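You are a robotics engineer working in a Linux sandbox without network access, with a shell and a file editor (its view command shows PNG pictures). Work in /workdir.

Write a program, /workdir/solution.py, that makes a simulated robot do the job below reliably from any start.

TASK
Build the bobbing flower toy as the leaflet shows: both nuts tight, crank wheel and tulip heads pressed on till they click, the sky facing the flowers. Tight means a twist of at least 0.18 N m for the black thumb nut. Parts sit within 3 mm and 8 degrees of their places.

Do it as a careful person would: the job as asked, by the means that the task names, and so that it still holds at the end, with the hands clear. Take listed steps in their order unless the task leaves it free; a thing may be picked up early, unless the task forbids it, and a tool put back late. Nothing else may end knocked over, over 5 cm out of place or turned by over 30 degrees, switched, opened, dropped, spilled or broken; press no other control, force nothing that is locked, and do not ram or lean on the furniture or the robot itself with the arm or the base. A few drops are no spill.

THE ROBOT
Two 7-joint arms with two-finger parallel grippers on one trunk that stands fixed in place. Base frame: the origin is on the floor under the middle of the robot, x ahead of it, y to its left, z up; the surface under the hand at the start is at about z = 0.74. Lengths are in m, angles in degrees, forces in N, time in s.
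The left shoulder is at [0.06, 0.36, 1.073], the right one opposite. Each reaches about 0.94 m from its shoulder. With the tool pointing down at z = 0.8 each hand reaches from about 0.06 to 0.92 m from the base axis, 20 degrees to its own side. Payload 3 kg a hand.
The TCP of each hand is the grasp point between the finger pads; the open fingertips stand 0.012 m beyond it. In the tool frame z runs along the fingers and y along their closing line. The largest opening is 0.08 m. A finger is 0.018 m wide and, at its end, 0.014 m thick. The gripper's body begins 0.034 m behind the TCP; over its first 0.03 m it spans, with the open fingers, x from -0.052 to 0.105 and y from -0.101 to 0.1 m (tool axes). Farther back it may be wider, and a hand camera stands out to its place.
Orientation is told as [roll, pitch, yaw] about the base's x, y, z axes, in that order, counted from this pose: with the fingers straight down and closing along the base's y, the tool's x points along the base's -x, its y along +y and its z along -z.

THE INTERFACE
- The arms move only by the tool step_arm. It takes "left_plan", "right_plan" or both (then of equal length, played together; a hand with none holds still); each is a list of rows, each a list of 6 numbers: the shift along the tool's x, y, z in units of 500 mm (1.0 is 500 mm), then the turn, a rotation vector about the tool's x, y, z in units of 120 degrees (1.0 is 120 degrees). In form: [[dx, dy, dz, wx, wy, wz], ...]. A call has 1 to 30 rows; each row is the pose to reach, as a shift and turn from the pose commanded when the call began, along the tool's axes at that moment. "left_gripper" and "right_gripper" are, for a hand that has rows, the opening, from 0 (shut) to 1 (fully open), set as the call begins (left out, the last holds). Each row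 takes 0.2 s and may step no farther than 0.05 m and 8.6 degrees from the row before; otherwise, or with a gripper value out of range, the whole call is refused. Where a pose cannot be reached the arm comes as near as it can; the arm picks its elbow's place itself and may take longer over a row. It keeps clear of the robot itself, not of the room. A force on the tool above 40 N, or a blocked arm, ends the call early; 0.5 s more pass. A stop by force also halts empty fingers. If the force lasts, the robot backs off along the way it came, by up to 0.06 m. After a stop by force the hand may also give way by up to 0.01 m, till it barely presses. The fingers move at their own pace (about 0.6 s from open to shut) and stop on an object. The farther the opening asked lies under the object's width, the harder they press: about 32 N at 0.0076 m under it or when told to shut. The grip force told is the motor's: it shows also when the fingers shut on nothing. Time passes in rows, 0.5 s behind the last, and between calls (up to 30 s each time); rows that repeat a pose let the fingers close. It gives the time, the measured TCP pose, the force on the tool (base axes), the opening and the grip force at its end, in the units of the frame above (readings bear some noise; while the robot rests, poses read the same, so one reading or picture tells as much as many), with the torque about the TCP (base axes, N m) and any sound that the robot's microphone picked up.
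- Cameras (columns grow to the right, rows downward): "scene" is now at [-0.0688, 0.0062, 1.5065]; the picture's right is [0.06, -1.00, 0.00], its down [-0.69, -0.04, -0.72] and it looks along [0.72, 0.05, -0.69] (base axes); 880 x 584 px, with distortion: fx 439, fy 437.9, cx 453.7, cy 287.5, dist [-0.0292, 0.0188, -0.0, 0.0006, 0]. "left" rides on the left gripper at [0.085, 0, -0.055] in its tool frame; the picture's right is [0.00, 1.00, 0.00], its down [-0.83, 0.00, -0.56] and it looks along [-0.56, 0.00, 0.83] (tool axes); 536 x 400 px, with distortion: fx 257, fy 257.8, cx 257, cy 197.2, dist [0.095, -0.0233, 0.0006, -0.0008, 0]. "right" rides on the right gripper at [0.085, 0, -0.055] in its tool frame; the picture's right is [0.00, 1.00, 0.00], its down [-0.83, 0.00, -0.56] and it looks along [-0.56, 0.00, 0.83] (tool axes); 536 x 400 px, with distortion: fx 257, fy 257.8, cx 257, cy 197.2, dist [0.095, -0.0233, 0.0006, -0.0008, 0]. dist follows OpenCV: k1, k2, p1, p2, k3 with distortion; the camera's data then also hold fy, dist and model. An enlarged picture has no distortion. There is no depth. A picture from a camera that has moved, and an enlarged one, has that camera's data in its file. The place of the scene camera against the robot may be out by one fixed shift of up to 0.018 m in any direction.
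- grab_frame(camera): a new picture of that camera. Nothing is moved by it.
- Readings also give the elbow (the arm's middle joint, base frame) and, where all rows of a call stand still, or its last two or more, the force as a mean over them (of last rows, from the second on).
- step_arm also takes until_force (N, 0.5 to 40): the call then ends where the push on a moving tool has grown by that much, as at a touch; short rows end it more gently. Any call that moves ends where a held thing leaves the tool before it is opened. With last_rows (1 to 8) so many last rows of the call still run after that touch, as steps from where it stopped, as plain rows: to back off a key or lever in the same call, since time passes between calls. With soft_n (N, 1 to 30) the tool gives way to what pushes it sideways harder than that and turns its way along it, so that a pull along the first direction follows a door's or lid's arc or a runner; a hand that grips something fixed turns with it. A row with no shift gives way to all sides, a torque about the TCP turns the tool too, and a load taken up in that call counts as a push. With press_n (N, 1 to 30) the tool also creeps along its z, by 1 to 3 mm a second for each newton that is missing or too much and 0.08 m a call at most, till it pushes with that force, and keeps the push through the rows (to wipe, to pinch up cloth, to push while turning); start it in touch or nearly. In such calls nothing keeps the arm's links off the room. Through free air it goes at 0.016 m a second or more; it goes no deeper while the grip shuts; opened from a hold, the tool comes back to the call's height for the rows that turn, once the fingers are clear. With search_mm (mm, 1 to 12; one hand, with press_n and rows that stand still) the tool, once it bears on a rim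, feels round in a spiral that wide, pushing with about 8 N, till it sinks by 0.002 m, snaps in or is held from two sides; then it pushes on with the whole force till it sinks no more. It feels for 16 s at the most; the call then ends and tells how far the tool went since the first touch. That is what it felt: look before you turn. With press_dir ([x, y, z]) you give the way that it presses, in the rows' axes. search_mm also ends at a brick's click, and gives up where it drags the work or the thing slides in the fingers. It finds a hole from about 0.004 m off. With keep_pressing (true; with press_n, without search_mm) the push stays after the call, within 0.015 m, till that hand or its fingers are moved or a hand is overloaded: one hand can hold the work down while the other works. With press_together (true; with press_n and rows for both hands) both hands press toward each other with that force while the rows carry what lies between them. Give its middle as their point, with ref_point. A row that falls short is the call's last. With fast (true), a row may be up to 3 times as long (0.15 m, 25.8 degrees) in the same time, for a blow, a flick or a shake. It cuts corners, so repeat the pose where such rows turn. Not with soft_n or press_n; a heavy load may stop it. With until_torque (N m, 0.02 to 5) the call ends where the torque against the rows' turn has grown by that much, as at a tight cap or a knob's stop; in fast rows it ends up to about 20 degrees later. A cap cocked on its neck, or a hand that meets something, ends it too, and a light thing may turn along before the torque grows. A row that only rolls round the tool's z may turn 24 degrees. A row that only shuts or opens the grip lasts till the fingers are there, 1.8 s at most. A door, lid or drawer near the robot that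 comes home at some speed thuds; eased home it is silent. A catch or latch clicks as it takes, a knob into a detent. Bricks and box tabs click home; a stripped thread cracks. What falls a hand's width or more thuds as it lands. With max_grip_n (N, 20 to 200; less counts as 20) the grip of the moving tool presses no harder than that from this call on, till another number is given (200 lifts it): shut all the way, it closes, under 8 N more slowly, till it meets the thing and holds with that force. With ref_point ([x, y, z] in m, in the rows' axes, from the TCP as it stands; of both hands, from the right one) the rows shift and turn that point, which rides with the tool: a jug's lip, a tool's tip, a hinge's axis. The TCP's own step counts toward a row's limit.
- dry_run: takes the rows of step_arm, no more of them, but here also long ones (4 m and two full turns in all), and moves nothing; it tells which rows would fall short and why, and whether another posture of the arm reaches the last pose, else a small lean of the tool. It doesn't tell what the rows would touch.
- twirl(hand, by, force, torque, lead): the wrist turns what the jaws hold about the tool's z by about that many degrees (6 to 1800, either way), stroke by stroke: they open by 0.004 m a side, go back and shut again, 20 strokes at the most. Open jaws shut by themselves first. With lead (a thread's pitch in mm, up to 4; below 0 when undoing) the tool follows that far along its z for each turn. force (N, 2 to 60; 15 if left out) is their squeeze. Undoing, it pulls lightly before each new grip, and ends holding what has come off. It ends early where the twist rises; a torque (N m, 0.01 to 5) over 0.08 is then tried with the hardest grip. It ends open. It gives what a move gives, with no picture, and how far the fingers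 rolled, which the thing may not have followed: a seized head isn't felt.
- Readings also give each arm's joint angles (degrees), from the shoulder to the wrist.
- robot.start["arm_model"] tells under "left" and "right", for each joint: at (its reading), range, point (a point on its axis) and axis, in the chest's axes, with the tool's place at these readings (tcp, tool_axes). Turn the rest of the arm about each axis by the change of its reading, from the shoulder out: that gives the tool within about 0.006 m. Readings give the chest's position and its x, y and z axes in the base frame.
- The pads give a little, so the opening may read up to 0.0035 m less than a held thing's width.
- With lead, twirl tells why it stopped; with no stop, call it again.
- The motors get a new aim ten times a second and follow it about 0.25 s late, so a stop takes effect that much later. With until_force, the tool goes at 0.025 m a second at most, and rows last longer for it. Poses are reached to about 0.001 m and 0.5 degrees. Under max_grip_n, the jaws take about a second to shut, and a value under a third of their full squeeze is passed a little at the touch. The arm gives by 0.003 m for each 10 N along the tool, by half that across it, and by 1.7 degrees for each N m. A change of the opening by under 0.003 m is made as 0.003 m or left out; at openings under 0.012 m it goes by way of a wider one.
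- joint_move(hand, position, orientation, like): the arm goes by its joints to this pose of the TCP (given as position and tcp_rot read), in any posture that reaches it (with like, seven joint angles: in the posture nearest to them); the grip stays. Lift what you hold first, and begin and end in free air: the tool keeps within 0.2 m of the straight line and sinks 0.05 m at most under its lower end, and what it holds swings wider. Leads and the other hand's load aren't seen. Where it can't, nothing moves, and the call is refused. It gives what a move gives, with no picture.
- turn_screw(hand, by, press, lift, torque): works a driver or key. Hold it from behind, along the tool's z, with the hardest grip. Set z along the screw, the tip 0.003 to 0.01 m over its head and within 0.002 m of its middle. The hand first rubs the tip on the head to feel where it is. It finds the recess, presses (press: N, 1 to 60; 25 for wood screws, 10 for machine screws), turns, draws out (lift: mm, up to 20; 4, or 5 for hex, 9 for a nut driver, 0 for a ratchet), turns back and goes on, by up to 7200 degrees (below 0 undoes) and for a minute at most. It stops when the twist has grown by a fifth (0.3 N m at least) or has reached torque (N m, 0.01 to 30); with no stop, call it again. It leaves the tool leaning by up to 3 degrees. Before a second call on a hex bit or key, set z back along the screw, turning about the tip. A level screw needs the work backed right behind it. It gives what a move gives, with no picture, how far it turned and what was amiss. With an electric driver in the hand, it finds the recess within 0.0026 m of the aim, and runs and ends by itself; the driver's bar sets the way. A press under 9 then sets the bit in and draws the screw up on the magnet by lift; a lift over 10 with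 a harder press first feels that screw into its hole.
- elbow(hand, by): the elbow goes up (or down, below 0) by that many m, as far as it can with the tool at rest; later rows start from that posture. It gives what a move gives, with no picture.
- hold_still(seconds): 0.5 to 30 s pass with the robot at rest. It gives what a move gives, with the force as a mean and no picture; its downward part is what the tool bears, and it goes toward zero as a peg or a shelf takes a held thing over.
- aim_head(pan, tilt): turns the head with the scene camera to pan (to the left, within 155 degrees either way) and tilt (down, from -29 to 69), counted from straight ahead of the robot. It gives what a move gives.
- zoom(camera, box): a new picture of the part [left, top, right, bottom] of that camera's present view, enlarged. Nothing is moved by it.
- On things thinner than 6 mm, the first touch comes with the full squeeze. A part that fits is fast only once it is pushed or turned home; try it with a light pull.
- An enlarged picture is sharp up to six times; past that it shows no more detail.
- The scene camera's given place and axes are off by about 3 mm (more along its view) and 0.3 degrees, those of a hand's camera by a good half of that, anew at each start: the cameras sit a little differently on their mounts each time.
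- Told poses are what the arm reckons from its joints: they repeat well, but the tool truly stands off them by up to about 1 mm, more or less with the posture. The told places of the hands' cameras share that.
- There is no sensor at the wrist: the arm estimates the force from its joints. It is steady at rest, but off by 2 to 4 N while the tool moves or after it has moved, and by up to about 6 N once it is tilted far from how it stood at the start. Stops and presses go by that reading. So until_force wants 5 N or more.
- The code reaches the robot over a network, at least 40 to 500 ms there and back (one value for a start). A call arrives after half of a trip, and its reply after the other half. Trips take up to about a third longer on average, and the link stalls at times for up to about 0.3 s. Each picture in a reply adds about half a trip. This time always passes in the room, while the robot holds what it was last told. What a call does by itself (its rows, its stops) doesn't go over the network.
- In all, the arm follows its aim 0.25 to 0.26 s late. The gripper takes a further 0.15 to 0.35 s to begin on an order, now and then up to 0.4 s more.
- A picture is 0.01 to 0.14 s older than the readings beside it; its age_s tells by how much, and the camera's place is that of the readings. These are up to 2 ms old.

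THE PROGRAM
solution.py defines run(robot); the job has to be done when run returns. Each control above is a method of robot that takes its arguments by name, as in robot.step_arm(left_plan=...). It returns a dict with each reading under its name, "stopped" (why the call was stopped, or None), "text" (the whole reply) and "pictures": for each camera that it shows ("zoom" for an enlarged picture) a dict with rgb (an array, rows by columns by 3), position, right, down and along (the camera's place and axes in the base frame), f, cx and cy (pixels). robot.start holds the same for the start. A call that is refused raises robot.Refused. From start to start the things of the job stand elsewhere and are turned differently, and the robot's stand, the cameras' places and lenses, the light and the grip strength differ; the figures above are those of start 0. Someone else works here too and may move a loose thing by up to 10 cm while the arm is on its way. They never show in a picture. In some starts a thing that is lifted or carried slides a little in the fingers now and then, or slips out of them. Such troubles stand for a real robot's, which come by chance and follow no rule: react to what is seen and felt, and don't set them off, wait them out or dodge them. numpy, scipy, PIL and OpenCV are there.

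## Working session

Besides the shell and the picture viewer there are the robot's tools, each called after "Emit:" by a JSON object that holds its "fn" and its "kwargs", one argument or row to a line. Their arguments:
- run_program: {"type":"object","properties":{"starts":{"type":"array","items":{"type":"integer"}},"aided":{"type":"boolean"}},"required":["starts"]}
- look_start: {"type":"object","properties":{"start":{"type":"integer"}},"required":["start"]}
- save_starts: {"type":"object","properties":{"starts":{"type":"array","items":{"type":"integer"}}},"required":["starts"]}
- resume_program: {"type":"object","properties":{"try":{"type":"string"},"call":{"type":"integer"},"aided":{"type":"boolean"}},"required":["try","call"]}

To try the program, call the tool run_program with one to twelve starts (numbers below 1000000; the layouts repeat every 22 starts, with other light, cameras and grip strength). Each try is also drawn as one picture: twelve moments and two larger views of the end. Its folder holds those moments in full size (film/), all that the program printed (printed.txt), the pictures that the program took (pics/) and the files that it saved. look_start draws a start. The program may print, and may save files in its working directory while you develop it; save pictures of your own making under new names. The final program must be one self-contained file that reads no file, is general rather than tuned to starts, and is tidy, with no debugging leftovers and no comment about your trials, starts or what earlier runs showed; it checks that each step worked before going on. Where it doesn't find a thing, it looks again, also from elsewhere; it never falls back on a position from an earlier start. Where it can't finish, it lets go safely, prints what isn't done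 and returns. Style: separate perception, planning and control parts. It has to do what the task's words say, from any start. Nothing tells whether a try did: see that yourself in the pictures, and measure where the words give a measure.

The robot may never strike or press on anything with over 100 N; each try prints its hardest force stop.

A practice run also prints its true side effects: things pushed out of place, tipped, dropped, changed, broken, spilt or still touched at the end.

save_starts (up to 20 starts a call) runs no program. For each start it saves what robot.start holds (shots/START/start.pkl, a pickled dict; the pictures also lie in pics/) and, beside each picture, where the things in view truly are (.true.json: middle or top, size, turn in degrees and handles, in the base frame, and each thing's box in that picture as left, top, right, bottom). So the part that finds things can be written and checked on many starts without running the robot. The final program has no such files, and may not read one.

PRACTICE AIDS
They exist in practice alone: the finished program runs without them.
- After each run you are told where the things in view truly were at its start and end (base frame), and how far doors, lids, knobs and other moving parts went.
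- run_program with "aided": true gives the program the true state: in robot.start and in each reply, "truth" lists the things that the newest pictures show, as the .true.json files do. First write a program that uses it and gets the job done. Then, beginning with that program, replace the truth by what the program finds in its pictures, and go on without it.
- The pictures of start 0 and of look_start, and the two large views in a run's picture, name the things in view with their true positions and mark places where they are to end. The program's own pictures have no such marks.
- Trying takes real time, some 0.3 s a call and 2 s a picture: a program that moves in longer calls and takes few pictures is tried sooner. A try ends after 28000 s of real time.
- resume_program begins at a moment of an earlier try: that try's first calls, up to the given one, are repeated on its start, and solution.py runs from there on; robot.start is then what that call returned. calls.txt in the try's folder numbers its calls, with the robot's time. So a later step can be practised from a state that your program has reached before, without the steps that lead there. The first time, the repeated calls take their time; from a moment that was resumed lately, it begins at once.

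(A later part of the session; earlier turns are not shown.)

```bash
cd /workdir && cat src/25_things.py src/35_world.py
```

```text
class Kind:
    """A sort of part.

    rests:      the ways it can lie on a table, the usual one first, each with the turn (degrees) after which it
                looks the same again. Between two carries it is put down in the first few, which steady counts.
    twins:      the motions that bring it onto itself.
    holds:      where two fingers can take it, twins aside: (point in mm, closing line, width in mm, cost) and, if
                the fingers can come from one side only, the way they point.
    makeshifts: further holds, for when it has fallen."""

    def __init__(self, name, shape, rests, twins=(np.eye(4),), holds=(), makeshifts=(), steady=1):
        self.name, self.shape, self.twins, self.steady = name, shape, np.array(twins), steady
        self.holds, self.makeshifts = list(holds), list(makeshifts)
        self.rests = [(self.on_table(T), period) for T, period in rests]
        self.is_round = len(twins) >= 24

    def on_table(self, T):
        points, middle = apply(T, self.shape.quads.reshape(-1, 3)), apply(T, self.shape.middle)
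        return shift(-middle[0], -middle[1], TABLE - points[:, 2].min()) @ T

    def like(self, pose, other):
        """The twin of a pose that comes nearest to another pose."""
        twin = max(pose @ self.twins, key=lambda T: np.trace(T[:3, :3].T @ other[:3, :3]))
        return twin @ turn(Z, heading(twin[:3, :3].T @ other[:3, 0]) * self.is_round)


def spins(axis, step):
    return [turn(axis, angle) for angle in range(0, 360, step)]


def axial_holds(width, costs, lines=(Y,)):
    """Holds across a thing's z axis, from the cost of each height."""
    return [((0, 0, z), line, width, cost) for z, cost in costs.items() for line in lines]


def picket_hold(end, slant, lean):
    """A hold across the corners of an end picket: one fingertip reaches into the gap beside it, as far as it goes."""
    (sin, cos), (flat, steep) = ((np.sin(a), np.cos(a)) for a in np.radians([slant, lean]))
    ahead, overlap = np.array([-end * sin, cos, 0]), 8 * sin - 0.6
    corner = (60 * end, 0, 43.5 - overlap * steep / flat) + ahead * (6 * sin - 3 * cos + overlap)
    way = ahead * flat - Z * steep
    return (corner - 12 * way - 9 * (ahead * steep + Z * flat), np.array([cos, end * sin, 0]), 12 * cos + 6 * sin,
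            abs(60 - lean) / 15 + (33 - slant) / 6, way)


def stem_kind(name, length):
    return Kind(name, stem_shape(length), [(turn(Y, 90 + 190 / (length - 45)), 360), (turn(Y, 85.7), 360)], spins(Z, 15),
                axial_holds(7.7, {length - 10: 0.5, length - 18: 0.1, length - 27: 0}),
                axial_holds(7.7, {length - 34: 0.2, length - 59: 1, 20: 2}))


def tulip_kind(name, paint):
    return Kind(name, tulip_shape(paint), [(STANDING, 72), (turn(X, 180), 72), (turn(Y, 75), 360), (turn(Y, 105), 360)],
                spins(Z, 15), axial_holds(34, {15: 0, 18: 0.3}), [((6, 0, 15), Z, 30, 2)])


STANDING = np.eye(4)
BASE = Kind("base", base_shape(), [(STANDING, 360)])
LEAFLET = Kind("leaflet", leaflet_shape(), [(STANDING, 360)])
WALL = Kind("wall", wall_shape(), [(STANDING, 180), (turn(Y, 90), 360), (turn(X, 90), 360)], spins(Z, 180),
            axial_holds(55.2, {58: 0, 66: 0.2, 74: 0.6, 40: 0.5})
            + [((0, 18, z), X, 12, cost) for z, cost in ((60, 0.5), (68, 0.7), (75, 1))],
            axial_holds(55.2, {24: 1, 49: 0.3}) + [((0, y, z), X, 12, 1) for y in (0, 18) for z in (22, 38)])
CAMSHAFT = Kind("camshaft", camshaft_shape(), [(turn(X, angle), 360) for angle in range(0, 360, 60)],
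                holds=[((x, 0, 0), T[:3, 1], 10, 0) for x in (-26, 26) for T in spins(X, 15)[:12]],
                makeshifts=[((x, 0, 0), T[:3, 1], 10, 2) for x in (-80, 80) for T in spins(X, 30)[:6]])
DECK = Kind("deck", deck_shape(), [(STANDING, 180), (turn(X, 90), 360)], spins(Z, 180),
            [((x, 0, z), Y, 55.7, x / 40 + z / 10 - 1) for x in (0, 20) for z in (10, 12, 14, 16, 17.5)],
            [((x, 0, 6), Y, 55.7, 0.5 + x / 40) for x in (0, 40, 80)] + [((26, y, 6), Z, 12, 1) for y in (-16, 16)])
NUT = Kind("nut", nut_shape(), [(STANDING, 45), (turn(X, 90) @ turn(Z, 22.5), 180)],
           [T @ flip for T in spins(Z, 15) for flip in (STANDING, turn_about((0, 0, 8 * MM), turn(X, 180)))],
           axial_holds(26.5, {8: 0, 12: 0, 16: 0.1}), [((7, 0, 8), Z, 16, 1)])
CRANK = Kind("crank wheel", crank_shape(),
             [(turn(X, angle), 360) for angle in (0, 90, 180, 270)] + [(turn(Y, -90), 360), (turn(Y, 60), 360)],
             holds=[(apply(T, (x, 0, z)), T[:3, 1], 48, abs(z) / 10 + abs(x - 9) / 10)
                    for T in spins(X, 45)[:4] for x in (9, 13.5) for z in (-4, 0, 4)],
             makeshifts=[(apply(T, (9, 0, 15)), X, 17.5, 1) for T in spins(X, 90)[1:]], steady=5)
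LEAF = Kind("leaf pair", leaf_shape(), [(STANDING, 180), (turn(X, 180), 180), (turn(X, 90), 360)], spins(Z, 180),
            axial_holds(17.8, {8: 0, 14: 0.1}) + axial_holds(17.8, {17.5: 0.6}, [T[:3, 1] for T in spins(Z, 15)[:12]]),
            [((0, 0, 2), X, 48.4, 1.5), ((16, 0, 2), Y, 14, 2), ((0, 0, 7.5), Z, 15, 2)])
TOADSTOOL = Kind("toadstool", toadstool_shape(), [(turn(Y, 69), 360), (turn(Y, 150), 360)], spins(Z, 15),
                 [((0, 0, 34), Y, 34, 0, apply(turn(Y, lean), -Z)) for lean in steps(0, 150, 7.5)],
                 axial_holds(34, {34: 0.5}) + axial_holds(13.8, {21: 1}))
FENCE = Kind("fence", fence_shape(), [(turn(X, 90), 360)], spins(Z, 180),
             [picket_hold(end, slant, lean) for end in SIDES for slant in (27, 33) for lean in (60, 52, 45)],
             [((0, 0, 27), Z, 53.7, 1), ((0, 0, 7), X, 60, 1)] + [((x, 0, 24), Y, 6, 1.5) for x in (0, 55, -55)], steady=0)
SKY = Kind("sky", sky_shape(), [(turn(X, 90), 360), (turn(X, -90), 360)],
           holds=[(apply(turn(Y, at_arch), 96 * Z) + 98 * Z, Y, 6, abs(at_arch) / 18, apply(turn(Y, at_arch + lean), -Z))
                  for at_arch in steps(-60, 60, 7.5) for lean in steps(-40, 40, 5)],
           makeshifts=[((84 * side, 0, z), Y, 6, 3) for side in SIDES for z in (60, 110)], steady=0)
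STEM_LENGTHS = (122, 146, 100)
STEMS = [stem_kind(f"{name} stem", length) for name, length in zip(("medium", "long", "short"), STEM_LENGTHS)]
TULIPS = [tulip_kind("red tulip", RED), tulip_kind("yellow tulip", YELLOW), tulip_kind("purple tulip", PURPLE)]

SKY_SLOT = at_mm(0, 52, 6)
FENCE_IN_RACK, SKY_RIGHTED = at_mm(0, -27.3, 8), at_mm(0, 28.8, 8) @ turn(X, 2.5)

# The holders that the kit comes in, and what stands where in them.
RACKS = [
    (Kind("cradle", cradle_shape(), [(STANDING, 360)]), [(CAMSHAFT, at_mm(0, 0, 32.8))]),
    (Kind("wall rack", block_shape(170, 76, 22), [(STANDING, 360)]),
     [(WALL, at_mm(-59, 0, 8)), (WALL, at_mm(-1, 0, 8)), (CRANK, at_mm(43.3, 0, 32))]),
    (Kind("sky rack", block_shape(200, 99.5, 22), [(STANDING, 360)]),
     [(FENCE, FENCE_IN_RACK), (SKY, at_mm(0, 28, 8) @ turn(X, -3.8))]),
    (Kind("stem rack", block_shape(190, 49.6, 34), [(STANDING, 360)]),
     [(TOADSTOOL, at_mm(-69, 0, 20)), (STEMS[1], at_mm(-23, 0, 8)), (STEMS[2], at_mm(23, 0, 8)),
      (STEMS[0], at_mm(69, 0, 8))]),
]
LOOSE = [DECK, *TULIPS, NUT, NUT, LEAF, LEAF, LEAF]
MOVING = [CAMSHAFT, CRANK, LEAF, *STEMS, *TULIPS]


class Thing:
    """One thing on the table. It rides on its parent: a rack, the toy, a hand or nothing.

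    Lost: it has been out of sight, and hasn't been seen from several sides since."""

    def __init__(self, kind, local=None, parent=None):
        self.kind, self.shape, self.local, self.parent = kind, kind.shape, local, parent
        self.home = self.last_seen = self.settled = None
        self.lost, self.doubts = False, 0

    @property
    def root(self):
        return self.parent.root if isinstance(self.parent, Thing) else self

    def rides_on(self, other):
        return self is other or (isinstance(self.parent, Thing) and self.parent.rides_on(other))

    @property
    def known(self):
        return self.root.local is not None

    @property
    def pose(self):
        return self.local if self.parent is None else self.parent.pose @ self.local

    @pose.setter
    def pose(self, T):
        self.local = T if self.parent is None else inverse(self.parent.pose) @ T

    @property
    def middle(self):
        return apply(self.pose, self.shape.middle)

    def attach(self, parent, pose=None):
        pose = self.pose if pose is None else pose
        self.parent = parent
        self.pose = pose
        self.settled, self.doubts = self.local, 0

    def forget(self):
        self.last_seen = self.middle if self.known and not self.lost else self.last_seen
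        self.parent, self.local, self.lost = None, None, self.last_seen is not None


class World:
    """Where everything is believed to be."""

    def __init__(self):
        self.base, self.leaflet = Thing(BASE), Thing(LEAFLET)
        self.racks = [Thing(kind) for kind, _ in RACKS]
        racked = [Thing(kind, T, rack) for rack, (_, contents) in zip(self.racks, RACKS) for kind, T in contents]
        self.things = [self.base, self.leaflet, *self.racks, *racked, *[Thing(kind) for kind in LOOSE]]

    def of_kind(self, kind):
        return [thing for thing in self.things if thing.kind is kind]

    def placed(self, without=()):
        return [(thing.shape, thing.pose) for thing in self.things if thing.known and thing not in without]

    def clouds(self, without=()):
        return [apply(T, shape.cloud) for shape, T in self.placed(without)]

    def group(self, root, without=()):
        """A thing with all that rides on it."""
        return [thing for thing in self.things if thing.rides_on(root) and thing not in without]

    def moving_parts(self):
        return [thing for thing in self.group(self.base) if thing.kind in MOVING]

    def group_shape(self, root, without=()):
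        def within(thing):
            return np.eye(4) if thing is root else within(thing.parent) @ thing.local

        group = self.group(root, without)
        return joined([(thing.shape, within(thing)) for thing in group]) if len(group) > 1 else root.shape


# How far a pose may be off, in mm along and degrees about a frame's axes.
FLAT = (10, 10, 0.6, 0.2, 0.2, 10)
FREE = (12, 12, 8, 15, 15, 15)
SEATED = (2, 2, 3, 3, 3, 3)
HELD = (0.8, 0.8, 0.8, 1, 1.5, 1.5)
SLIPPED = (3, 1, 3, 1.5, 6, 1.5)

WORK_AREA = ((0.78, 0.0), (0.28, 0.5))


def trusted(guess):
    return guess is not None and guess.support > 0.5 and guess.points >= 20


def better(guess, other, margin):
    """The other guess if it is borne out better by that margin, or else the first."""
    return other if trusted(other) and (not trusted(guess) or other.support > guess.support + margin) else guess


def best_fit(guesses, views, known, reach):
    for guess in guesses:
        fit([guess], views, known, reach)
    return max(guesses, key=lambda guess: guess.support, default=None)


def search(shape, rests, views, area, known, spread=FLAT, yaws=None):
    """The best guess of a shape that rests in one of the given ways in an area: (centre, half its extent)."""
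    (centre, half), guesses = area, []
    step = float(np.clip(shape.radius / 8, 0.003, 0.005))
    step_turn = float(np.clip(np.degrees(2 * step / shape.radius), 3, 15))
    offsets = grid(steps(-half[0], half[0], step), steps(-half[1], half[1], step), [0])
    poses = [shift(centre[0], centre[1], 0) @ turn(Z, yaw) @ T for T, period in rests
             for yaw in (np.arange(0, period, step_turn) if yaws is None else steps(*yaws, step_turn))]
    for score, T in scan(views[0], shape, poses, offsets, step, known):
        if score > 0.1 and (not guesses or score > 0.7 * guesses[0][0]):
            guess = Guess(shape, T, shift(apply(T, shape.middle)), spread)
            fit([guess], views, known, 1.5 * step)
            middle = apply(guess.pose, shape.middle)
            if all(other is not shape or norm(apply(B, other.middle) - middle) > 0.012 for other, B in known):
                guesses.append((score, guess))
    return max(guesses, key=lambda found: found[0] + found[1].support, default=(0, None))[1]


def find(world, root, views, area=WORK_AREA):
    """Looks over an area for a thing that stands on the table; first as a kit is laid out, then in any way."""
    shape, known = world.group_shape(root, world.moving_parts()), world.placed(world.group(root))
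    facing = (-135, -45) if root.shape.radius > 0.09 else None
    guess = search(shape, root.kind.rests[:1], views, area, known, FLAT, facing)
    if not trusted(guess) or guess.support < 0.65:
        guess = better(guess, search(shape, root.kind.rests, views, area, known, FREE if root.kind.holds else FLAT), 0.1)
    if trusted(guess):
        root.pose = guess.pose
        root.home = guess.pose if root.home is None else root.home
    return trusted(guess)


def attitudes(kind, step):
    """All the ways in which a part can be turned, about so many degrees apart."""
    axes = [turn(Z, yaw) @ turn(Y, tilt) for tilt in steps(0, 180, step)
            for yaw in steps(0, 360, step / max(np.sin(np.radians(tilt)), step / 360))[1:]]
    return [T @ turn(Z, spin) for T in axes for spin in steps(0, 360 / len(kind.twins), 360 if kind.is_round else step)[1:]
            ] or axes


def find_fallen(world, thing, views, area):
    """Looks for a part that may lie anyhow, also on or against other things, by its brightest paint."""
    shape, known, (centre, half) = thing.shape, world.placed([thing]), area
    amounts = np.bincount(shape.paint, shape.areas, PLAIN + 1)
    paint = (amounts * [1e-3 if paint in (WOOD, WHITE) else paint != PLAIN for paint in range(PLAIN + 1)]).argmax()
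    heart = np.average(shape.centre, axis=0, weights=shape.areas * (shape.paint == paint))
    points = grid(*[steps(c - h, c + h, 0.005) for c, h in zip(centre, half)], steps(TABLE + 0.004, TABLE + 0.16, 0.005))
    if world.leaflet.known:
        points = points[apply(inverse(world.leaflet.pose @ turn(X, -30)), points)[:, 1] < -0.012]
    blur = float(np.clip(shape.radius / 9, 0.002, 0.008))
    turns = attitudes(thing.kind, 9 if thing.kind in STEMS else 18)
    for spot in itertools.islice(patches(views, paint, points, known, 1.3 * shape.radius), 3):
        guesses = []
        for view in sorted(views, key=lambda view: -paint_map(view, paint, known, 4)[
                tuple(np.clip(view.project(spot)[0], 0, view.size - 1).astype(int)[::-1])])[:2]:
            offsets = grid(*[steps(-4 * blur, 4 * blur, blur)] * 2) @ view.axes[:2]
            poses = [shift(spot) @ T @ shift(-heart) for T in turns]
            guesses += [Guess(shape, T, shift(spot), FREE) for _, T in scan(view, shape, poses, offsets, blur, known)]
        guess = best_fit(guesses, views, known, 2.5 * blur)
        if trusted(guess):
            thing.pose = guess.pose
            return True
    return False


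def track(world, root, views, without=(), spread=FLAT, far=0.03):
    """Corrects the pose of a thing that stands by itself from near views; False if it isn't about there."""
    without = [*without, *world.moving_parts()]
    if not root.kind.holds:
        root.pose = shift(*at(root.pose)[:2], TABLE) @ turn(Z, heading(root.pose[:3, 0]))
    shape, known = world.group_shape(root, without), world.placed(world.group(root, without))
    frame = shift(apply(root.pose, shape.middle))
    guess = Guess(shape, root.pose, frame, spread)
    fit([guess], views, known, 0.004)
    if not trusted(guess) or guess.support < 0.7:
        span = min(np.degrees(far / shape.radius), 90)
        other = search(shape, [(shift(-frame[0, 3], -frame[1, 3], 0) @ root.pose, 0)], views, (at(frame), (far, far)),
                       known, spread, (-span, span))
        guess = better(guess, other, 0.08)
    if trusted(guess):
        root.pose = guess.pose
    return trusted(guess)


def refit(world, thing, views, spread, frame=None, reach=0.003):
    """A guess of one thing's pose, made from where it is believed to be."""
    guess = Guess(thing.shape, thing.pose, shift(thing.middle) if frame is None else frame, spread)
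    fit([guess], views, world.placed([thing]), reach)
    return guess


def track_stem(world, stem, views):
    """Corrects how high a stem stands on its cam and how it leans in its bush."""
    shape, known = world.group_shape(stem), world.placed(world.group(stem))
    bush = stem.parent.pose @ shift(np.round(stem.local[0, 3] / 0.052) * 0.052, 0, 0.105)
    lowest_pose = stem.kind.like(bush @ at_mm(0, 0, -35), stem.pose)
    guesses = [Guess(shape, shift(0, 0, rise) @ lowest_pose, bush, (1.5, 1.5, 2, 1.5, 1.5, 0)) for rise in (0.003, 0.009)]
    best = best_fit(guesses, views, known, 0.007)
    if trusted(best):
        stem.pose = best.pose
    return trusted(best)


def track_leaf(world, leaf, views):
    """Corrects how a leaf pair is turned on its stem."""
    guesses = [Guess(leaf.shape, leaf.pose @ T, leaf.pose, (1.5, 1.5, 2, 1, 1, 15)) for T in spins(Z, 30)[:6]]
    best = best_fit(guesses, views, world.placed([leaf]), 0.004)
    if trusted(best):
        leaf.local = leaf.local @ turn(Z, heading((inverse(leaf.pose) @ best.pose)[:3, 0]))
    return trusted(best)


def fit_with_host(world, thing, guess, host, centre, views, reach):
    """Fits a guess of a part together with its host, so that the cameras' errors cancel. Gives the host's guess."""
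    apart, play = (world.moving_parts(), (2, 2, 0.7, 0.2, 0.2, 0.7)) if host is world.base else ([], (2, 2, 2, 1, 1, 0))
    other = Guess(world.group_shape(host, [thing, *apart]), host.pose, shift(centre), play)
    fit([guess, other], views, world.placed([thing, *world.group(host, apart)]), reach)
    return other


def track_seated(world, thing, poses, views):
    """Finds a thing on its host, at or near one of these poses."""
    def guess_at(T):
        return Guess(thing.shape, T, shift(apply(T, thing.shape.middle)), SEATED)

    guess = guess_at(best_fit([guess_at(T) for T in poses], views, world.placed(world.group(thing)), 0.004).pose)
    host = fit_with_host(world, thing, guess, thing.parent, thing.middle, views, 0.003)
    if trusted(guess):
        thing.local = inverse(host.pose) @ guess.pose
    return trusted(guess)


def track_held(world, thing, tool, views):
    """Corrects how a thing lies in the fingers, between which it may have slid or swung, and sets the views by it."""
    thing.local = thing.settled
    guess = unmoved = refit(world, thing, views, HELD, tool)
    if guess.support < 0.8:
        guess = better(guess, refit(world, thing, views, SLIPPED, tool, 0.005), 0.1)
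    if guess.support < 0.7:
        known, step = world.placed([thing]), min(np.degrees(0.004 / thing.shape.radius), 5)
        poses = [tool @ turn(Y, angle) @ thing.local for angle in steps(-45, 45, step)]
        offsets = grid(steps(-0.04, 0.04, 0.002), [0], steps(-0.04, 0.04, 0.002)) @ tool[:3, :3].T
        poses = [T for view in views for _, T in scan(view, thing.shape, poses, offsets, 0.002, known, 3)] + poses[::4]
        others = [Guess(thing.shape, T, tool, SLIPPED) for T in poses]
        guess = better(guess, best_fit(others, views, known, 0.003), 0.15)
    if trusted(guess):
        thing.pose = guess.pose
        thing.settled = thing.settled if guess is unmoved else thing.local
        for view in views:
            view.origin, view.slack = view.origin + guess.camera_shifts[view.name], min(view.slack, 0.001)
    return trusted(guess)


def mount_error(view, fingers):
    """How far a hand's camera sits from its told place, judged by its own fingers."""
    view.hands, view.slack = [], 0.004
    guesses = [Guess(shape, T, T, np.zeros(6)) for shape, T in fingers]
    fit(guesses, [view], reach=0.006)
    return guesses[0].camera_shifts[view.name] if all(trusted(guess) for guess in guesses) else None
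```

```bash
cd /workdir && cat src/60_control.py src/80_steps.py dev/dbg.py dev/full.py dev/res.py
```

```text
# ======================================================================================================
# Control
# ======================================================================================================

class Mishap(Exception):
    """Something didn't go as planned; the step may be tried again."""


class Sensor:
    """What is known of one camera."""

    def __init__(self, picture):
        self.told = Camera(picture["position"], [picture["right"], picture["down"], picture["along"]], picture["f"],
                           (picture["cx"], picture["cy"]), np.shape(picture["rgb"])[1::-1])
        self.error, self.palette = np.zeros(3), None


class Arm:
    """One arm with its gripper. A held thing is its load; while it works at close quarters, it is engaged in a grip."""

    STILL_ROWS = 3

    def __init__(self, rig, side):
        self.rig, self.side, self.load, self.load_width, self.engaged = rig, side, None, 0.0, None

    @property
    def pose(self):
        T = shift(self.rig.readings[self.side + "_position"])
        T[:3, :3] = Rotation.from_euler("xyz", self.rig.readings[self.side + "_tcp_rot"], degrees=True).as_matrix()
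        return T @ DOWN

    @property
    def opening(self):
        return self.rig.readings[self.side + "_opening"]

    @property
    def force(self):
        return np.array(self.rig.readings[self.side + "_contact_force"])

    @property
    def joints(self):
        return np.array(self.rig.readings[self.side + "_joint angles"])

    @property
    def other(self):
        return self.rig.arms[HANDS[1 - HANDS.index(self.side)]]

    @property
    def holding(self):
        return self.side, inverse(self.load.local), self.load_width

    @property
    def fingers(self):
        return [(FINGER, self.pose @ T @ shift(0, self.opening / 2, 0)) for T in spins(Z, 180)]

    @property
    def links(self):
        """All of the arm that can hide something from a camera."""
        ends = SHOULDERS[self.side], np.array(self.rig.readings[self.side + "_elbow"]), arm_rods(self.side, self.pose)[1][0]
        return [(HAND, self.pose), *self.fingers, *[(LIMB, shift(a) @ turn_onto(Z, b - a)) for a, b in zip(ends, ends[1:])]]

    def run(self, poses, opening=None, **options):
        """Runs through the poses. False if a touch that was asked for ended that early."""
        poses = list(poses)
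        if opening is not None:
            options[self.side + "_gripper"] = float(np.clip(opening / WIDE_OPEN, 0, 1))
        while poses:
            back = inverse(self.pose)
            rows = [np.append(at(back @ T) / 0.5, turn_vector(back @ T) / 120) for T in poses[:30]]
            count = max(1, next((k for k, row in enumerate(rows) if max(norm(row[:3]), norm(row[3:])) > 1), len(rows)))
            reply = self.rig.call("step_arm", **{self.side + "_plan": np.array(rows[:count]).tolist()}, **options)
            stopped = reply["stopped"] or ""
            poses = poses[count:]
            options.pop(self.side + "_gripper", None)
            if self.load and ("left the tool" in stopped or self.opening < self.load_width / 2):
                name = self.load.kind.name
                self.load.forget()
                self.load = None
                raise Mishap(f"the {name} slipped out of the fingers")
            if "passed its limit" in stopped or (stopped and not {"until_force", "search_mm"} & set(options)):
                raise Mishap(f"the {self.side} arm was stopped: {stopped}")
            if stopped:
                return False
        return True

    def line(self, goal, step=0.012, settle=True, **options):
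        """Goes straight to a pose near by."""
        poses = glide(self.side, self.pose, goal, step, 5.0)
        return self.run(poses + poses[-1:] * (self.STILL_ROWS * settle), **options)

    def unwind(self, goal, joints):
        """Goes through free air to a pose, in the posture nearest to these joint angles; False if there is no way."""
        angles = Rotation.from_matrix((goal @ DOWN)[:3, :3]).as_euler("xyz", degrees=True)
        try:
            self.rig.call("joint_move", hand=self.side, position=at(goal).tolist(), orientation=angles.tolist(), like=joints)
        except Mishap:
            return False
        return True

    def raise_elbow(self):
        self.rig.call("elbow", hand=self.side, by=0.15)

    def press(self, way, force, rows=5, **options):
        """Creeps along a way till the tool pushes with that force."""
        self.run([self.pose] * rows, press_n=force, press_dir=(way @ self.pose[:3, :3]).tolist(), **options)

    def twirl(self, by, torque):
        """Turns a nut stroke by stroke, and tells whether the twist has reached that torque."""
        stopped = self.rig.call("twirl", hand=self.side, by=by, torque=torque, lead=PITCH)["stopped"]
        if stopped and "twist" not in stopped:
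            raise Mishap(f"the {self.side} arm was stopped: {stopped}")
        return bool(stopped)

    def set_opening(self, opening, **options):
        self.run([self.pose], opening, **options)

    def grip(self, width, **options):
        """Shuts the fingers, and tells whether they have met something of about that width."""
        self.set_opening(0, **options)
        return width * 0.8 - 0.003 < self.opening < width * 1.1 + 0.002


class Rig:
    """The robot: its arms and its cameras."""

    def __init__(self, robot):
        self.robot, self.readings, self.clicks = robot, robot.start, 0
        self.arms = {side: Arm(self, side) for side in HANDS}
        self.sensors = {name: Sensor(robot.start["pictures"][name]) for name in ("scene", *HANDS)}

    def call(self, tool, **arguments):
        try:
            reply = getattr(self.robot, tool)(**arguments)
        except self.robot.Refused as refusal:
            raise Mishap(f"{tool} was refused: {refusal}") from None
        if "left_position" in reply:
            self.readings = reply
        self.clicks += any(sound in str(reply.get("heard")) for sound in ("snap", "click"))
        return reply

    def camera(self, name):
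        camera, error = copy.copy(self.sensors[name].told), self.sensors[name].error
        if name in self.arms:
            T = self.arms[name].pose
            camera.origin, camera.axes = apply(T, EYE + error), EYE_AXES @ T[:3, :3].T
        else:
            camera.origin = camera.origin + error
        return camera

    def look(self, name, points, slack=0.0003):
        """An enlarged picture of these points."""
        camera = self.camera(name)
        picture = self.call("zoom", camera=name, box=camera.box_around(points))["pictures"]["zoom"]
        hands = [link for arm in self.arms.values() for link in arm.links]
        view = View(picture, name, camera, slack, hands, self.sensors[name].palette)
        if view.palette is None:
            pixels = view.project(grid(steps(0.53, 0.95, 0.015), steps(-0.55, 0.55, 0.015), [TABLE]))[0]
            view.palette = self.sensors[name].palette = Palette(view.colours(pixels[view.shows(pixels)][None])[0])
        return view


def handholds(world, root):
    """Where the toy or a rack can be pinched, as it now stands, to slide it or to steady it."""
    riders = world.group(root, [root])
    if root is world.base and world.of_kind(DECK)[0] in riders:
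        return [((x, 0, z), Y, 55.7, abs(x) / 200) for x in (-118, -105, -60, 0, 60, 105, 118) for z in (98, 102)]
    if root is world.base:
        return [((wall.local[0, 3] / MM, 0, z), Y, 55.2, (z - 60) / 33) for wall in riders if wall.kind is WALL
                for z in (60, 70, 80)]
    cradle, wall_rack, sky_rack, stem_rack = world.racks
    if root is cradle:
        return [((x, -12, 34), X, 10, 0) for x in (-82, 82)]
    if root is sky_rack:
        return [(apply(fence.local, point * MM) / MM, *rest) for fence in riders if fence.kind is FENCE
                for point, *rest in (picket_hold(-1, slant, 31) for slant in (27, 33))]
    return [((x, 0, 26), Y, 49.6, abs(x) / 100) for x in (-80, -46, 0, 46, 80) if root is stem_rack]


def leaflet_steps(world):
    """The parts in the leaflet's order, each with its seat. In the toy's frame x runs to the right and y away."""
    base = world.base
    (camshaft,), (deck,), (crank,), (toadstool,), (fence,), (sky,) = map(
        world.of_kind, (CAMSHAFT, DECK, CRANK, TOADSTOOL, FENCE, SKY))
    stems, tulips = ([world.of_kind(kind)[0] for kind in kinds] for kinds in (STEMS, TULIPS))
    for wall, x in zip(world.of_kind(WALL), (-115, 115)):
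        yield wall, Seat(base, at_mm(x, 0, 6), 14, [(0, -20, 0), (0, 20, 0)])
    yield camshaft, Seat(base, at_mm(0, 0, 60), 38, [(-115, 0, -5), (115, 0, -5)], spin=15)
    yield deck, Seat(base, at_mm(0, 0, 92), 25, [(*stud, 0) for stud in STUDS])
    for nut, stud in zip(world.of_kind(NUT), STUDS):
        yield nut, Seat(base, at_mm(*stud, 104), 13, square=True, bites=6.3)
    yield crank, Seat(base, at_mm(125, 0, 60), 15.5, way=X, spin=45, bites=3)
    for k in (2, 0, 1):
        yield stems[k], Seat(base, at_mm(52 * (k - 1), 0, 81), 37, sinks=12)
    for k, leaf in zip((2, 0, 1), world.of_kind(LEAF)):
        yield leaf, Seat(stems[k], at_mm(0, 0, STEM_LENGTHS[k] - 44), 44, drops=(0, 10, 20, 28))
    for k in (2, 0, 1):
        yield tulips[k], Seat(stems[k], at_mm(0, 0, STEM_LENGTHS[k] - 11), 11, bites=5.5)
    yield toadstool, Seat(base, at_mm(-85, -48, 6), 14, drops=(0, 5), pause=20)
    yield fence, Seat(base, at_mm(30, -50, 6), 14, [(-30, 0, 0), (30, 0, 0)], drops=(0, 5))
    yield sky, Seat(base, SKY_SLOT, 14, [(-45, 0, 0), (45, 0, 0)], drops=(0, 5), pause=30, watch=(100, 140))


def run(robot):
    undone = Builder(robot).build()
    print(f"Not done: {', '.join(undone)}." if undone else "The toy is built.")
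# ---------------- development hooks (not part of the final program)
import pickle,time,os,sys
np.set_printoptions(suppress=True,linewidth=170,precision=2)
class D: log=None; n=0; pic=0; t0=time.time(); b=None; draw=True; fits=[]
def LOG(*a):
    if D.log is None: D.log=open('log.txt','w')
    D.log.write(f'[{D.n} {time.time()-D.t0:.0f}s] '+' '.join(str(x) for x in a)+'\n'); D.log.flush()
def PS(T): return f"{np.round(at(T)*1000,1)} yaw {swing_and_yaw(T)[1]:.0f} lean {angle_between(T[:3,2],-Z):.0f}>{heading(T[:3,2]):.0f}"
_call=Rig.call
def call(s,tool,**k):
    D.n+=1
    r=_call(s,tool,**k)
    if tool=='zoom': D.pic+=1; return r
    h=k.get('hand') or ('left' if 'left_plan' in k else 'right'); a=s.arms[h]
    LOG(' ',tool,h,len(k.get(h+'_plan',[])),{x:(round(y,3) if isinstance(y,float) else y) for x,y in k.items() if 'plan' not in x and x!='hand'},PS(a.pose),'F',a.force.round(1),'o',round(a.opening*1000,1),('J',a.joints.round().astype(int).tolist()) if len(k.get(h+'_plan',[0]*20))>14 and 'until_force' not in k else '',('STOP '+r['stopped'][:110]) if r.get('stopped') else '',('SOUND '+str(r['sound'])) if r.get('sound') else '')
    extra=[l for l in r['text'].split('\n') if not l.startswith(('left_','right_','time','chest','head ','left joints','right joints'))]
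    if 'heard' in r['text'] and not hasattr(D,'keys'): D.keys=1; LOG('KEYS',[(x,r[x]) for x in r if 'heard' in x or 'sound' in x])
    if extra and (tool!='step_arm' or 'heard' in r['text'] or 'out of reach' in r['text']): LOG('     TEXT',' | '.join(extra)[:500])
    return r
Rig.call=call
_look=Rig.look
def look(s,name,points,slack=.0003):
    v=_look(s,name,points,slack); v.num=D.n; return v
Rig.look=look
_fit=fit
NAMES={id(k.shape):k.name for k in globals().values() if isinstance(k,Kind)}; NAMES.update({id(k.shape):k.name for k in STEMS+TULIPS})
def fit(guesses,views,others=(),reach=.004):
    _fit(guesses,views,others,reach); r=guesses[0].camera_shifts
    LOG('    fit',[getattr(v,'num',0) for v in views],' | '.join(f"{NAMES.get(id(g.shape),'grp')} s{g.support:.2f} n{g.points} d{np.r_[g.change[:3]*1000,np.degrees(g.change[3:])].round(1)}" for g in guesses),{k:(x*1000).round(1).tolist() for k,x in r.items() if norm(x)>.0003})
    for v in views: v.last=getattr(v,'last',{}); v.last.update({id(g.shape):(g.shape,g.pose,v.origin+r[v.name],[(h.shape,h.pose) for h in guesses if h is not g]+list(others)) for g in guesses})
    for v in D.fits:
        if v not in views: draw(v)
    D.fits=list(views)
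def draw(v):
    if not D.draw: return
    im=np.clip(v.rgb*1.25,0,255).astype('u1'); o0=v.origin
    for sh,T,d,others in list(v.last.values())[-3:]:
        v.origin=d; o=Outline(v,sh,T,others+v.hands,120); off,st=o.match(v,.001)
        for p,dd,s in zip(o.pixels,off,st):
            c=(0,255,0) if s>.4 and abs(dd)*np.median(o.depth)/v.focal<.0006 else (255,255,0) if s>.4 else (255,0,255)
            cv2.circle(im,(int(p[0]*16),int(p[1]*16)),14,c,-1,cv2.LINE_AA,4)
    v.origin=o0
    if v.axes[1]@Z>.2: im=np.ascontiguousarray(im[::-1,::-1])
    cv2.putText(im,f'{v.num} {v.name}',(3,14),0,.5,(255,255,0)); os.makedirs('ov',exist_ok=True); cv2.imwrite(f'ov/{v.num:04d}.jpg',im[...,::-1])
def traced(cls,name,show=lambda s,a,r:''):
    f=getattr(cls,name)
    def g(s,*a,**k):
        LOG(name,*[x.kind.name if isinstance(x,Thing) else x.side for x in a if isinstance(x,(Thing,Arm))]); t=time.time()
        try: r=f(s,*a,**k)
        except Mishap as e: LOG('  !!',name,e); raise
        m=show(s,a,r)
        if m: LOG('  ->',name,m,f'{time.time()-t:.1f}s')
        return r
    setattr(cls,name,g)
def GS(g): return 'held' if g is None else f"{g.side} {PS(g.tool)} open {g.opening*1000:.0f} back {(g.back*1000).round(0)} cost {g.cost:.1f} in-part {(at(inverse(g.station.pose)@g.tool)*1000).round(0)}"
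traced(Handler,'plan',lambda s,a,r:'\n      pick '+GS(r[0])+'\n      place '+GS(r[1]))
traced(Handler,'grips_on',lambda s,a,r:'\n      pick '+GS(r[0])+'\n      place '+GS(r[1]))
for n in 'take slide put_down survey calibrate_head withdraw recover carry locate give_room'.split(): traced(Handler,n)
traced(Handler,'eyes_on',lambda s,a,r:r)
for n in 'insert measure check click_on screw steady install straighten'.split(): traced(Builder,n)
_misfit=Seat.misfit
def misfit(s,t):
    r=_misfit(s,t); LOG('  misfit',t.kind.name,f'out {r[0]*1000:.1f} beside {r[1]*1000:.1f} askew {r[2]:.1f}'); return r
Seat.misfit=misfit
def state_of(b):
    w=b.world; ix={id(t):i for i,t in enumerate(w.things)}
    return dict(n=D.n,things=[(t.local,None if t.parent is None else t.parent.side if isinstance(t.parent,Arm) else ix[id(t.parent)],{k:v for k,v in vars(t).items() if k not in('kind','shape','local','parent')}) for t in w.things],
        sensors={k:(vars(s.told),s.error,s.palette.cloth if s.palette else None) for k,s in b.rig.sensors.items()},widths={h:a.load_width for h,a in b.arms.items()},
        readings={k:v for k,v in b.rig.readings.items() if k not in('pictures','truth')},extra={k:v for k,v in vars(b).items() if isinstance(v,(int,float,str,np.ndarray))})
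def checkpoint(b,tag):
    pickle.dump(state_of(b),open(f'cp_{tag}.pkl','wb')); LOG('=== checkpoint',tag,'call',D.n)
def restore(robot,path):
    S=pickle.load(open(path,'rb')) if isinstance(path,str) else path; st=robot.start
    class R: pass
    fake=R(); fake.start=dict(S['readings'],pictures={k:dict(position=v[0]['origin'],right=v[0]['axes'][0],down=v[0]['axes'][1],along=v[0]['axes'][2],f=v[0]['focal'],cx=v[0]['middle'][0],cy=v[0]['middle'][1],rgb=np.zeros((v[0]['size'][1],v[0]['size'][0],3))) for k,v in S['sensors'].items()})
    b=Builder(fake); b.rig.robot=robot; D.n=S['n']; vars(b).update(S['extra'])
    if st and 'left_position' in st: b.rig.readings=st
    if st and 'zoom' in st.get('pictures',{}): D.pic=1
    for k,(_,e,c) in S['sensors'].items(): b.rig.sensors[k].error=e; b.rig.sensors[k].palette=Palette(np.array([c]))
    for t,(T,p,more) in zip(b.world.things,S['things']):
        t.local=T; t.parent=None if p is None else b.arms[p] if isinstance(p,str) else b.world.things[p]; vars(t).update(more)
        if t.settled is None: t.settled=T
        if isinstance(p,str): b.arms[p].load=t; b.arms[p].load_width=S['widths'][p]
    for r in b.world.racks:
        if r.home is None: r.home=r.pose
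    return b
def flush():
    for v in D.fits: draw(v)

def recorded(name):
    f=getattr(Builder,name)
    def g(s,*a):
        ix={id(t):i for i,t in enumerate(s.world.things)}
        def enc(x): return ('thing',ix[id(x)]) if isinstance(x,Thing) else ('arm',x.side) if isinstance(x,Arm) else ('seat',dict(vars(x),host=ix[id(x.host)])) if isinstance(x,Seat) else ('raw',x)
        if D.record:
            with open('rec.pkl','ab') as fh: pickle.dump(dict(name=name,n=D.n,pic=D.pic,args=[enc(x) for x in a],state=state_of(s)),fh)
        return f(s,*a)
    setattr(Builder,name,g)
D.record=True
for n in 'measure sight sight_load check look_over'.split():
    if hasattr(Builder,n): recorded(n)
import traceback
_install=Builder.install
def install(s,thing,seat):
    _install(s,thing,seat); D.done=getattr(D,'done',0)+1; checkpoint(s,f'i{D.done}')
Builder.install=install
_print=print
def print(*a): LOG('PRINT',*a)
def run(robot):
    b=Builder(robot)
    try: left=b.build()
    except Exception: LOG(traceback.format_exc()); left=['CRASH']
    flush(); LOG('END',left); _print(left,D.n,'calls',round(time.time()-D.t0),'s real',b.rig.readings['time'],'s robot')
# resume hook (after full): finds the checkpoint that matches robot.start
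import glob
def matching(robot):
    st=robot.start
    for f in sorted(glob.glob('/workdir/runs/*/cp_*.pkl'),reverse=True):
        if int(f.split('/')[-2][:3])<42: continue
        r=pickle.load(open(f,'rb'))['readings']
        if 'time' in st and abs(r['time']-st['time'])<.3 and all(norm(np.subtract(r[k],st[k]))<.001 for k in('left_position','right_position')): return f
    return FALLBACK
FALLBACK=None; LAST=99
def run(robot):
    global leaflet_steps
    f=matching(robot); b=restore(robot,f); D.done=done=int(f.split('cp_i')[1][:-4]); LOG('RESUME',f)
    S=list(leaflet_steps(b.world))[done:LAST]; leaflet_steps=lambda w:S; b.prepare=lambda:None
    try: left=b.build()
    except Exception: LOG(traceback.format_exc()); left=['CRASH']
    flush(); LOG('END',left); _print(left,D.n,'calls',round(time.time()-D.t0),'s real',b.rig.readings['time'],'s robot')
```

```bash
cd /workdir && cat tools/dry.py tools/fallen.py tools/sub.py tools/sky.py; cat tools/bench.sh; cat src/10_geometry.py | sed -n 1,40p
```

```text
"dry.py layouts [steps]: the planner on the true layouts, nothing moves"
import sys,time; sys.path.insert(0,'/workdir/tools')
from worlds import *
def PS(T): return f"{angle_between(T[:3,2],-Z):.0f}>{heading(T[:3,2]):.0f}"
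class FakeArm(Arm):
    pose=None; opening=.08
class Dry(Builder):
    def __init__(s,w):
        s.world=w; s.out=[]; s.rig=s; s.arms={h:FakeArm(s,h) for h in HANDS}; s.reset()
        for r in w.racks: r.home=r.pose
    def reset(s):
        for h,a in s.arms.items(): a.pose=PARKED[h]; a.load=None
    def way(s,arm,goal,opening):
        if route(arm.side,arm.pose,goal,s.space(arm),opening,arm.load) is None: s.out.append('NOWAY')
        arm.pose=goal
    def slide(s,root,goal,holds,least=.03):
        if norm(apply(goal,root.shape.corners)-apply(root.pose,root.shape.corners))<least: return
        d=at(goal)-at(root.pose); m=f"<{root.kind.name[:3]} {d[0]*1000:.0f},{d[1]*1000:.0f},{turn_vector(inverse(root.pose)@goal)[2]:.0f}"
        try:
            if s.on: a,b=s.grips_on(root,holds,goal); m+=a.side[0].upper()
            root.pose=goal
        except Mishap: m+=' NOGRIP'
        if s.on or root.kind is BASE: s.out.append(m+'>')
    def carry_all(s,th,seat,verbose):
        m=''
        for _ in range(5):
            goals=seat.stations()
            try: a,b=s.plan(th,goals)
            except Mishap: m+='-'; continue
            arm=s.arms[a.side]; s.way(arm,shift(a.back)@a.tool,a.opening)
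            th.pose=a.station.pose; arm.pose=a.tool; th.attach(arm); arm.load=th; arm.pose=shift(a.station.way*a.station.length)@a.tool
            s.way(arm,standoff(b,th,s.space(arm)),a.width)
            th.attach(None,b.station.pose); arm.load=None; arm.pose=shift(b.back)@b.tool
            if b.station not in goals or True: s.way(arm,PARKED[arm.side],.08)
            m+=a.side[0].upper()+(f'({a.cost+b.cost:.0f})' if a.cost+b.cost>2.5 else '')+(f'v{b.station.short*1000:.0f}' if b.station.short else '')
            if verbose: print(th.kind.name,PS(a.tool),round(a.cost,1),round(float(posture(a.side,a.tool)[0]),3),PS(b.tool),round(b.cost,1),round(float(posture(a.side,b.tool)[0]),3),(at(inverse(b.station.pose)@b.tool)*1000).round().tolist())
            if th.kind is SKY: m+=f"[{(inverse(b.station.pose)@b.tool)[0,3]*1000:.0f} {posture(a.side,a.tool)[0]:.3f} {posture(a.side,b.tool)[0]:.3f}]"
            if b.station in goals: return m,shift(-seat.way*b.station.short)@b.station.pose
        return m+'FAIL',seat.pose
def dry(n,verbose=False,only=None):
    w=world(n); b=Dry(w); b.out.append(f'{n}:')
    for k,(th,seat) in enumerate(leaflet_steps(w)):
        b.on=not only or k in only; b.make_room(th,seat); T=seat.pose
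        if not th.known: b.out.append('?'+th.kind.name[:3])
        elif b.on:
            if k==4: b.out.append('/'.join(f"{posture(s,w.base.pose@at_mm(*st,135)@DOWN)[0]:.3f}" for s,st in zip(HANDS,STUDS)))
            t=time.time(); m,T=b.carry_all(th,seat,verbose); b.out.append(th.kind.name[:3]+':'+m+(f'[{time.time()-t:.0f}s]' if time.time()-t>25 else ''))
        th.attach(seat.host,T)
        if th.kind in STEMS: th.pose=shift(0,0,-.006)@th.pose
    print(' '.join(b.out),flush=True); return w
if __name__=='__main__':
    only=eval(sys.argv[2]) if len(sys.argv)>2 else None; ns=eval(sys.argv[1])
    for n in np.ravel(ns): dry(int(n),np.ndim(ns)==0,only)
"fallen.py steps samples: can a part that has fallen somewhere on its way be taken again?"
import sys; sys.path.insert(0,'/workdir/tools')
from sky import *
def sample(k,seed):
    rng=np.random.default_rng(seed*100+k)
    while True:
        n=int(rng.integers(22)); w,b,th,seat=upto(n,k)
        if th.known: break
    b.make_room(th,seat); a,c=th.middle,at(seat.pose); th.attach(None); pts=np.vstack(w.clouds([th])); tree=cKDTree(pts); low=cKDTree(pts[pts[:,2]<.8,:2])
    j=seed%len(th.kind.rests)
    while True:
        p=a+(c-a)*rng.uniform()+rng.normal(0,.04,3); T=shift(p[0],p[1],0)@turn(Z,rng.uniform(0,360))@th.kind.rests[j][0]; q=apply(T,th.shape.cloud)
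        if p[0]>.52 and low.query(q[:,:2])[0].min()>.002: break
    th.pose=T; return n,j,w,b,th,seat,low.query(q[:,:2])[0].min()
if __name__=='__main__':
  for k in eval(sys.argv[1]):
    out=[]
    for seed in range(int(sys.argv[2])):
        n,j,w,b,th,seat,room=sample(k,seed); b.on=True; b.out=[]; t=time.time(); p=th.middle; m,_=b.carry_all(th,seat,False)
        out.append(f"{seed}:r{j} {m}{''.join(b.out)}"+(f" @{p[0]:.2f},{p[1]:.2f} room {room*1000:.0f}" if 'FAIL' in m else '')+(f' [{time.time()-t:.0f}s]' if time.time()-t>40 else ''))
    print(th.kind.name,' | '.join(out),flush=True)
def sub(p,*pairs):
    import glob
    p=glob.glob(f'/workdir/src/{p}*.py')[0] if p.isdigit() else p
    s=open(p).read()
    for a,b in pairs:
        assert s.count(a)==1,(p,a,s.count(a)); s=s.replace(a,b)
    open(p,'w').write(s)
def between(p,a,b,new):
    import glob
    p=glob.glob(f'/workdir/src/{p}*.py')[0] if p.isdigit() else p
    s=open(p).read(); assert s.count(a)==1,(a,s.count(a)); i=s.index(a); j=s.index(b,i) if b else len(s)
    open(p,'w').write(s[:i]+new+s[j:])
import sys; sys.path.insert(0,'/workdir/tools')
from dry import *
def upto(n,k0):
    w=world(n); b=Dry(w); b.on=False
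    for k,(th,seat) in enumerate(leaflet_steps(w)):
        if k==k0: return w,b,th,seat
        b.make_room(th,seat); th.attach(seat.host,seat.pose)
        if th.kind in STEMS: th.pose=shift(0,0,-.006)@th.pose
if __name__=='__main__':
  for n in range(22):
    w,b,th,seat=upto(n,16); r=w.racks[2].pose; S=r@SKY_RIGHTED; sh=SHOULDERS['left']
    print(n,'base',(at(w.base.pose)[:2]*1000).round(),round(heading(w.base.pose[:3,0])+90),'studs',[round(float(posture(s,w.base.pose@at_mm(*st,135)@DOWN)[0]),3) for s,st in zip(HANDS,STUDS)],'rack',(at(r)[:2]*1000).round(),round(heading(r[:3,0])+90),'plane',round(float((at(S)-sh)@S[:3,1]),3),'foot u',round(float((sh-at(S))@S[:3,0]),3))
#!/bin/bash
cd /workdir; export OMP_NUM_THREADS=1; python dev/build.py >/dev/null
python tools/bench.py /tmp/b1.txt 042_start201 & python tools/bench.py /tmp/b2.txt 042_start202 & wait; python tools/bench.py /tmp/b3.txt 042_start203
cat /tmp/b1.txt /tmp/b2.txt /tmp/b3.txt > /tmp/bench_$1.txt
python - $1 <<'PY'
import sys,numpy as np,collections
R=[l.split() for l in open(f'/tmp/bench_{sys.argv[1]}.txt')]; G=collections.defaultdict(list)
for r in R: G[r[3].split('_')[-1] if 'stem' in r[3] else r[3],r[2]].append([float(x) for x in r[4:13]])
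for k,v in sorted(G.items()):
    v=np.array(v); d=np.linalg.norm(v[:,2:5],axis=1); a=np.linalg.norm(v[:,5:8],axis=1)
    print(f'{k[0]:14s}{k[1]} n{len(v):3d} sup {v[:,0].mean():.2f} min {v[:,0].min():.2f} d {d.mean():.1f} max {d.max():.1f} ang {a.mean():.1f} max {a.max():.1f} host {v[:,8].mean():.2f}')
PY
"""Builds the bobbing flower toy as its leaflet shows.

The file has six parts: geometry, the shapes of the things, perception, planning, control and the job.
Poses are 4 x 4 matrices in the robot's base frame, in metres; shapes are written in millimetres.
"""
import copy
import functools
import itertools

import cv2
import numpy as np
from scipy.spatial import cKDTree
from scipy.spatial.transform import Rotation

# ======================================================================================================
# Geometry
# ======================================================================================================

MM = 0.001
X, Y, Z = np.eye(3)
TABLE = 0.74


def unit(v):
    v = np.asarray(v, float)
    return v / np.maximum(np.linalg.norm(v, axis=-1, keepdims=True), 1e-12)


def norm(v):
    return float(np.linalg.norm(v))


def wrap(angle):
    return (angle + 180.0) % 360.0 - 180.0


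def angle_between(a, b):
    return float(np.degrees(np.arccos(np.clip(unit(a) @ unit(b), -1, 1))))
```

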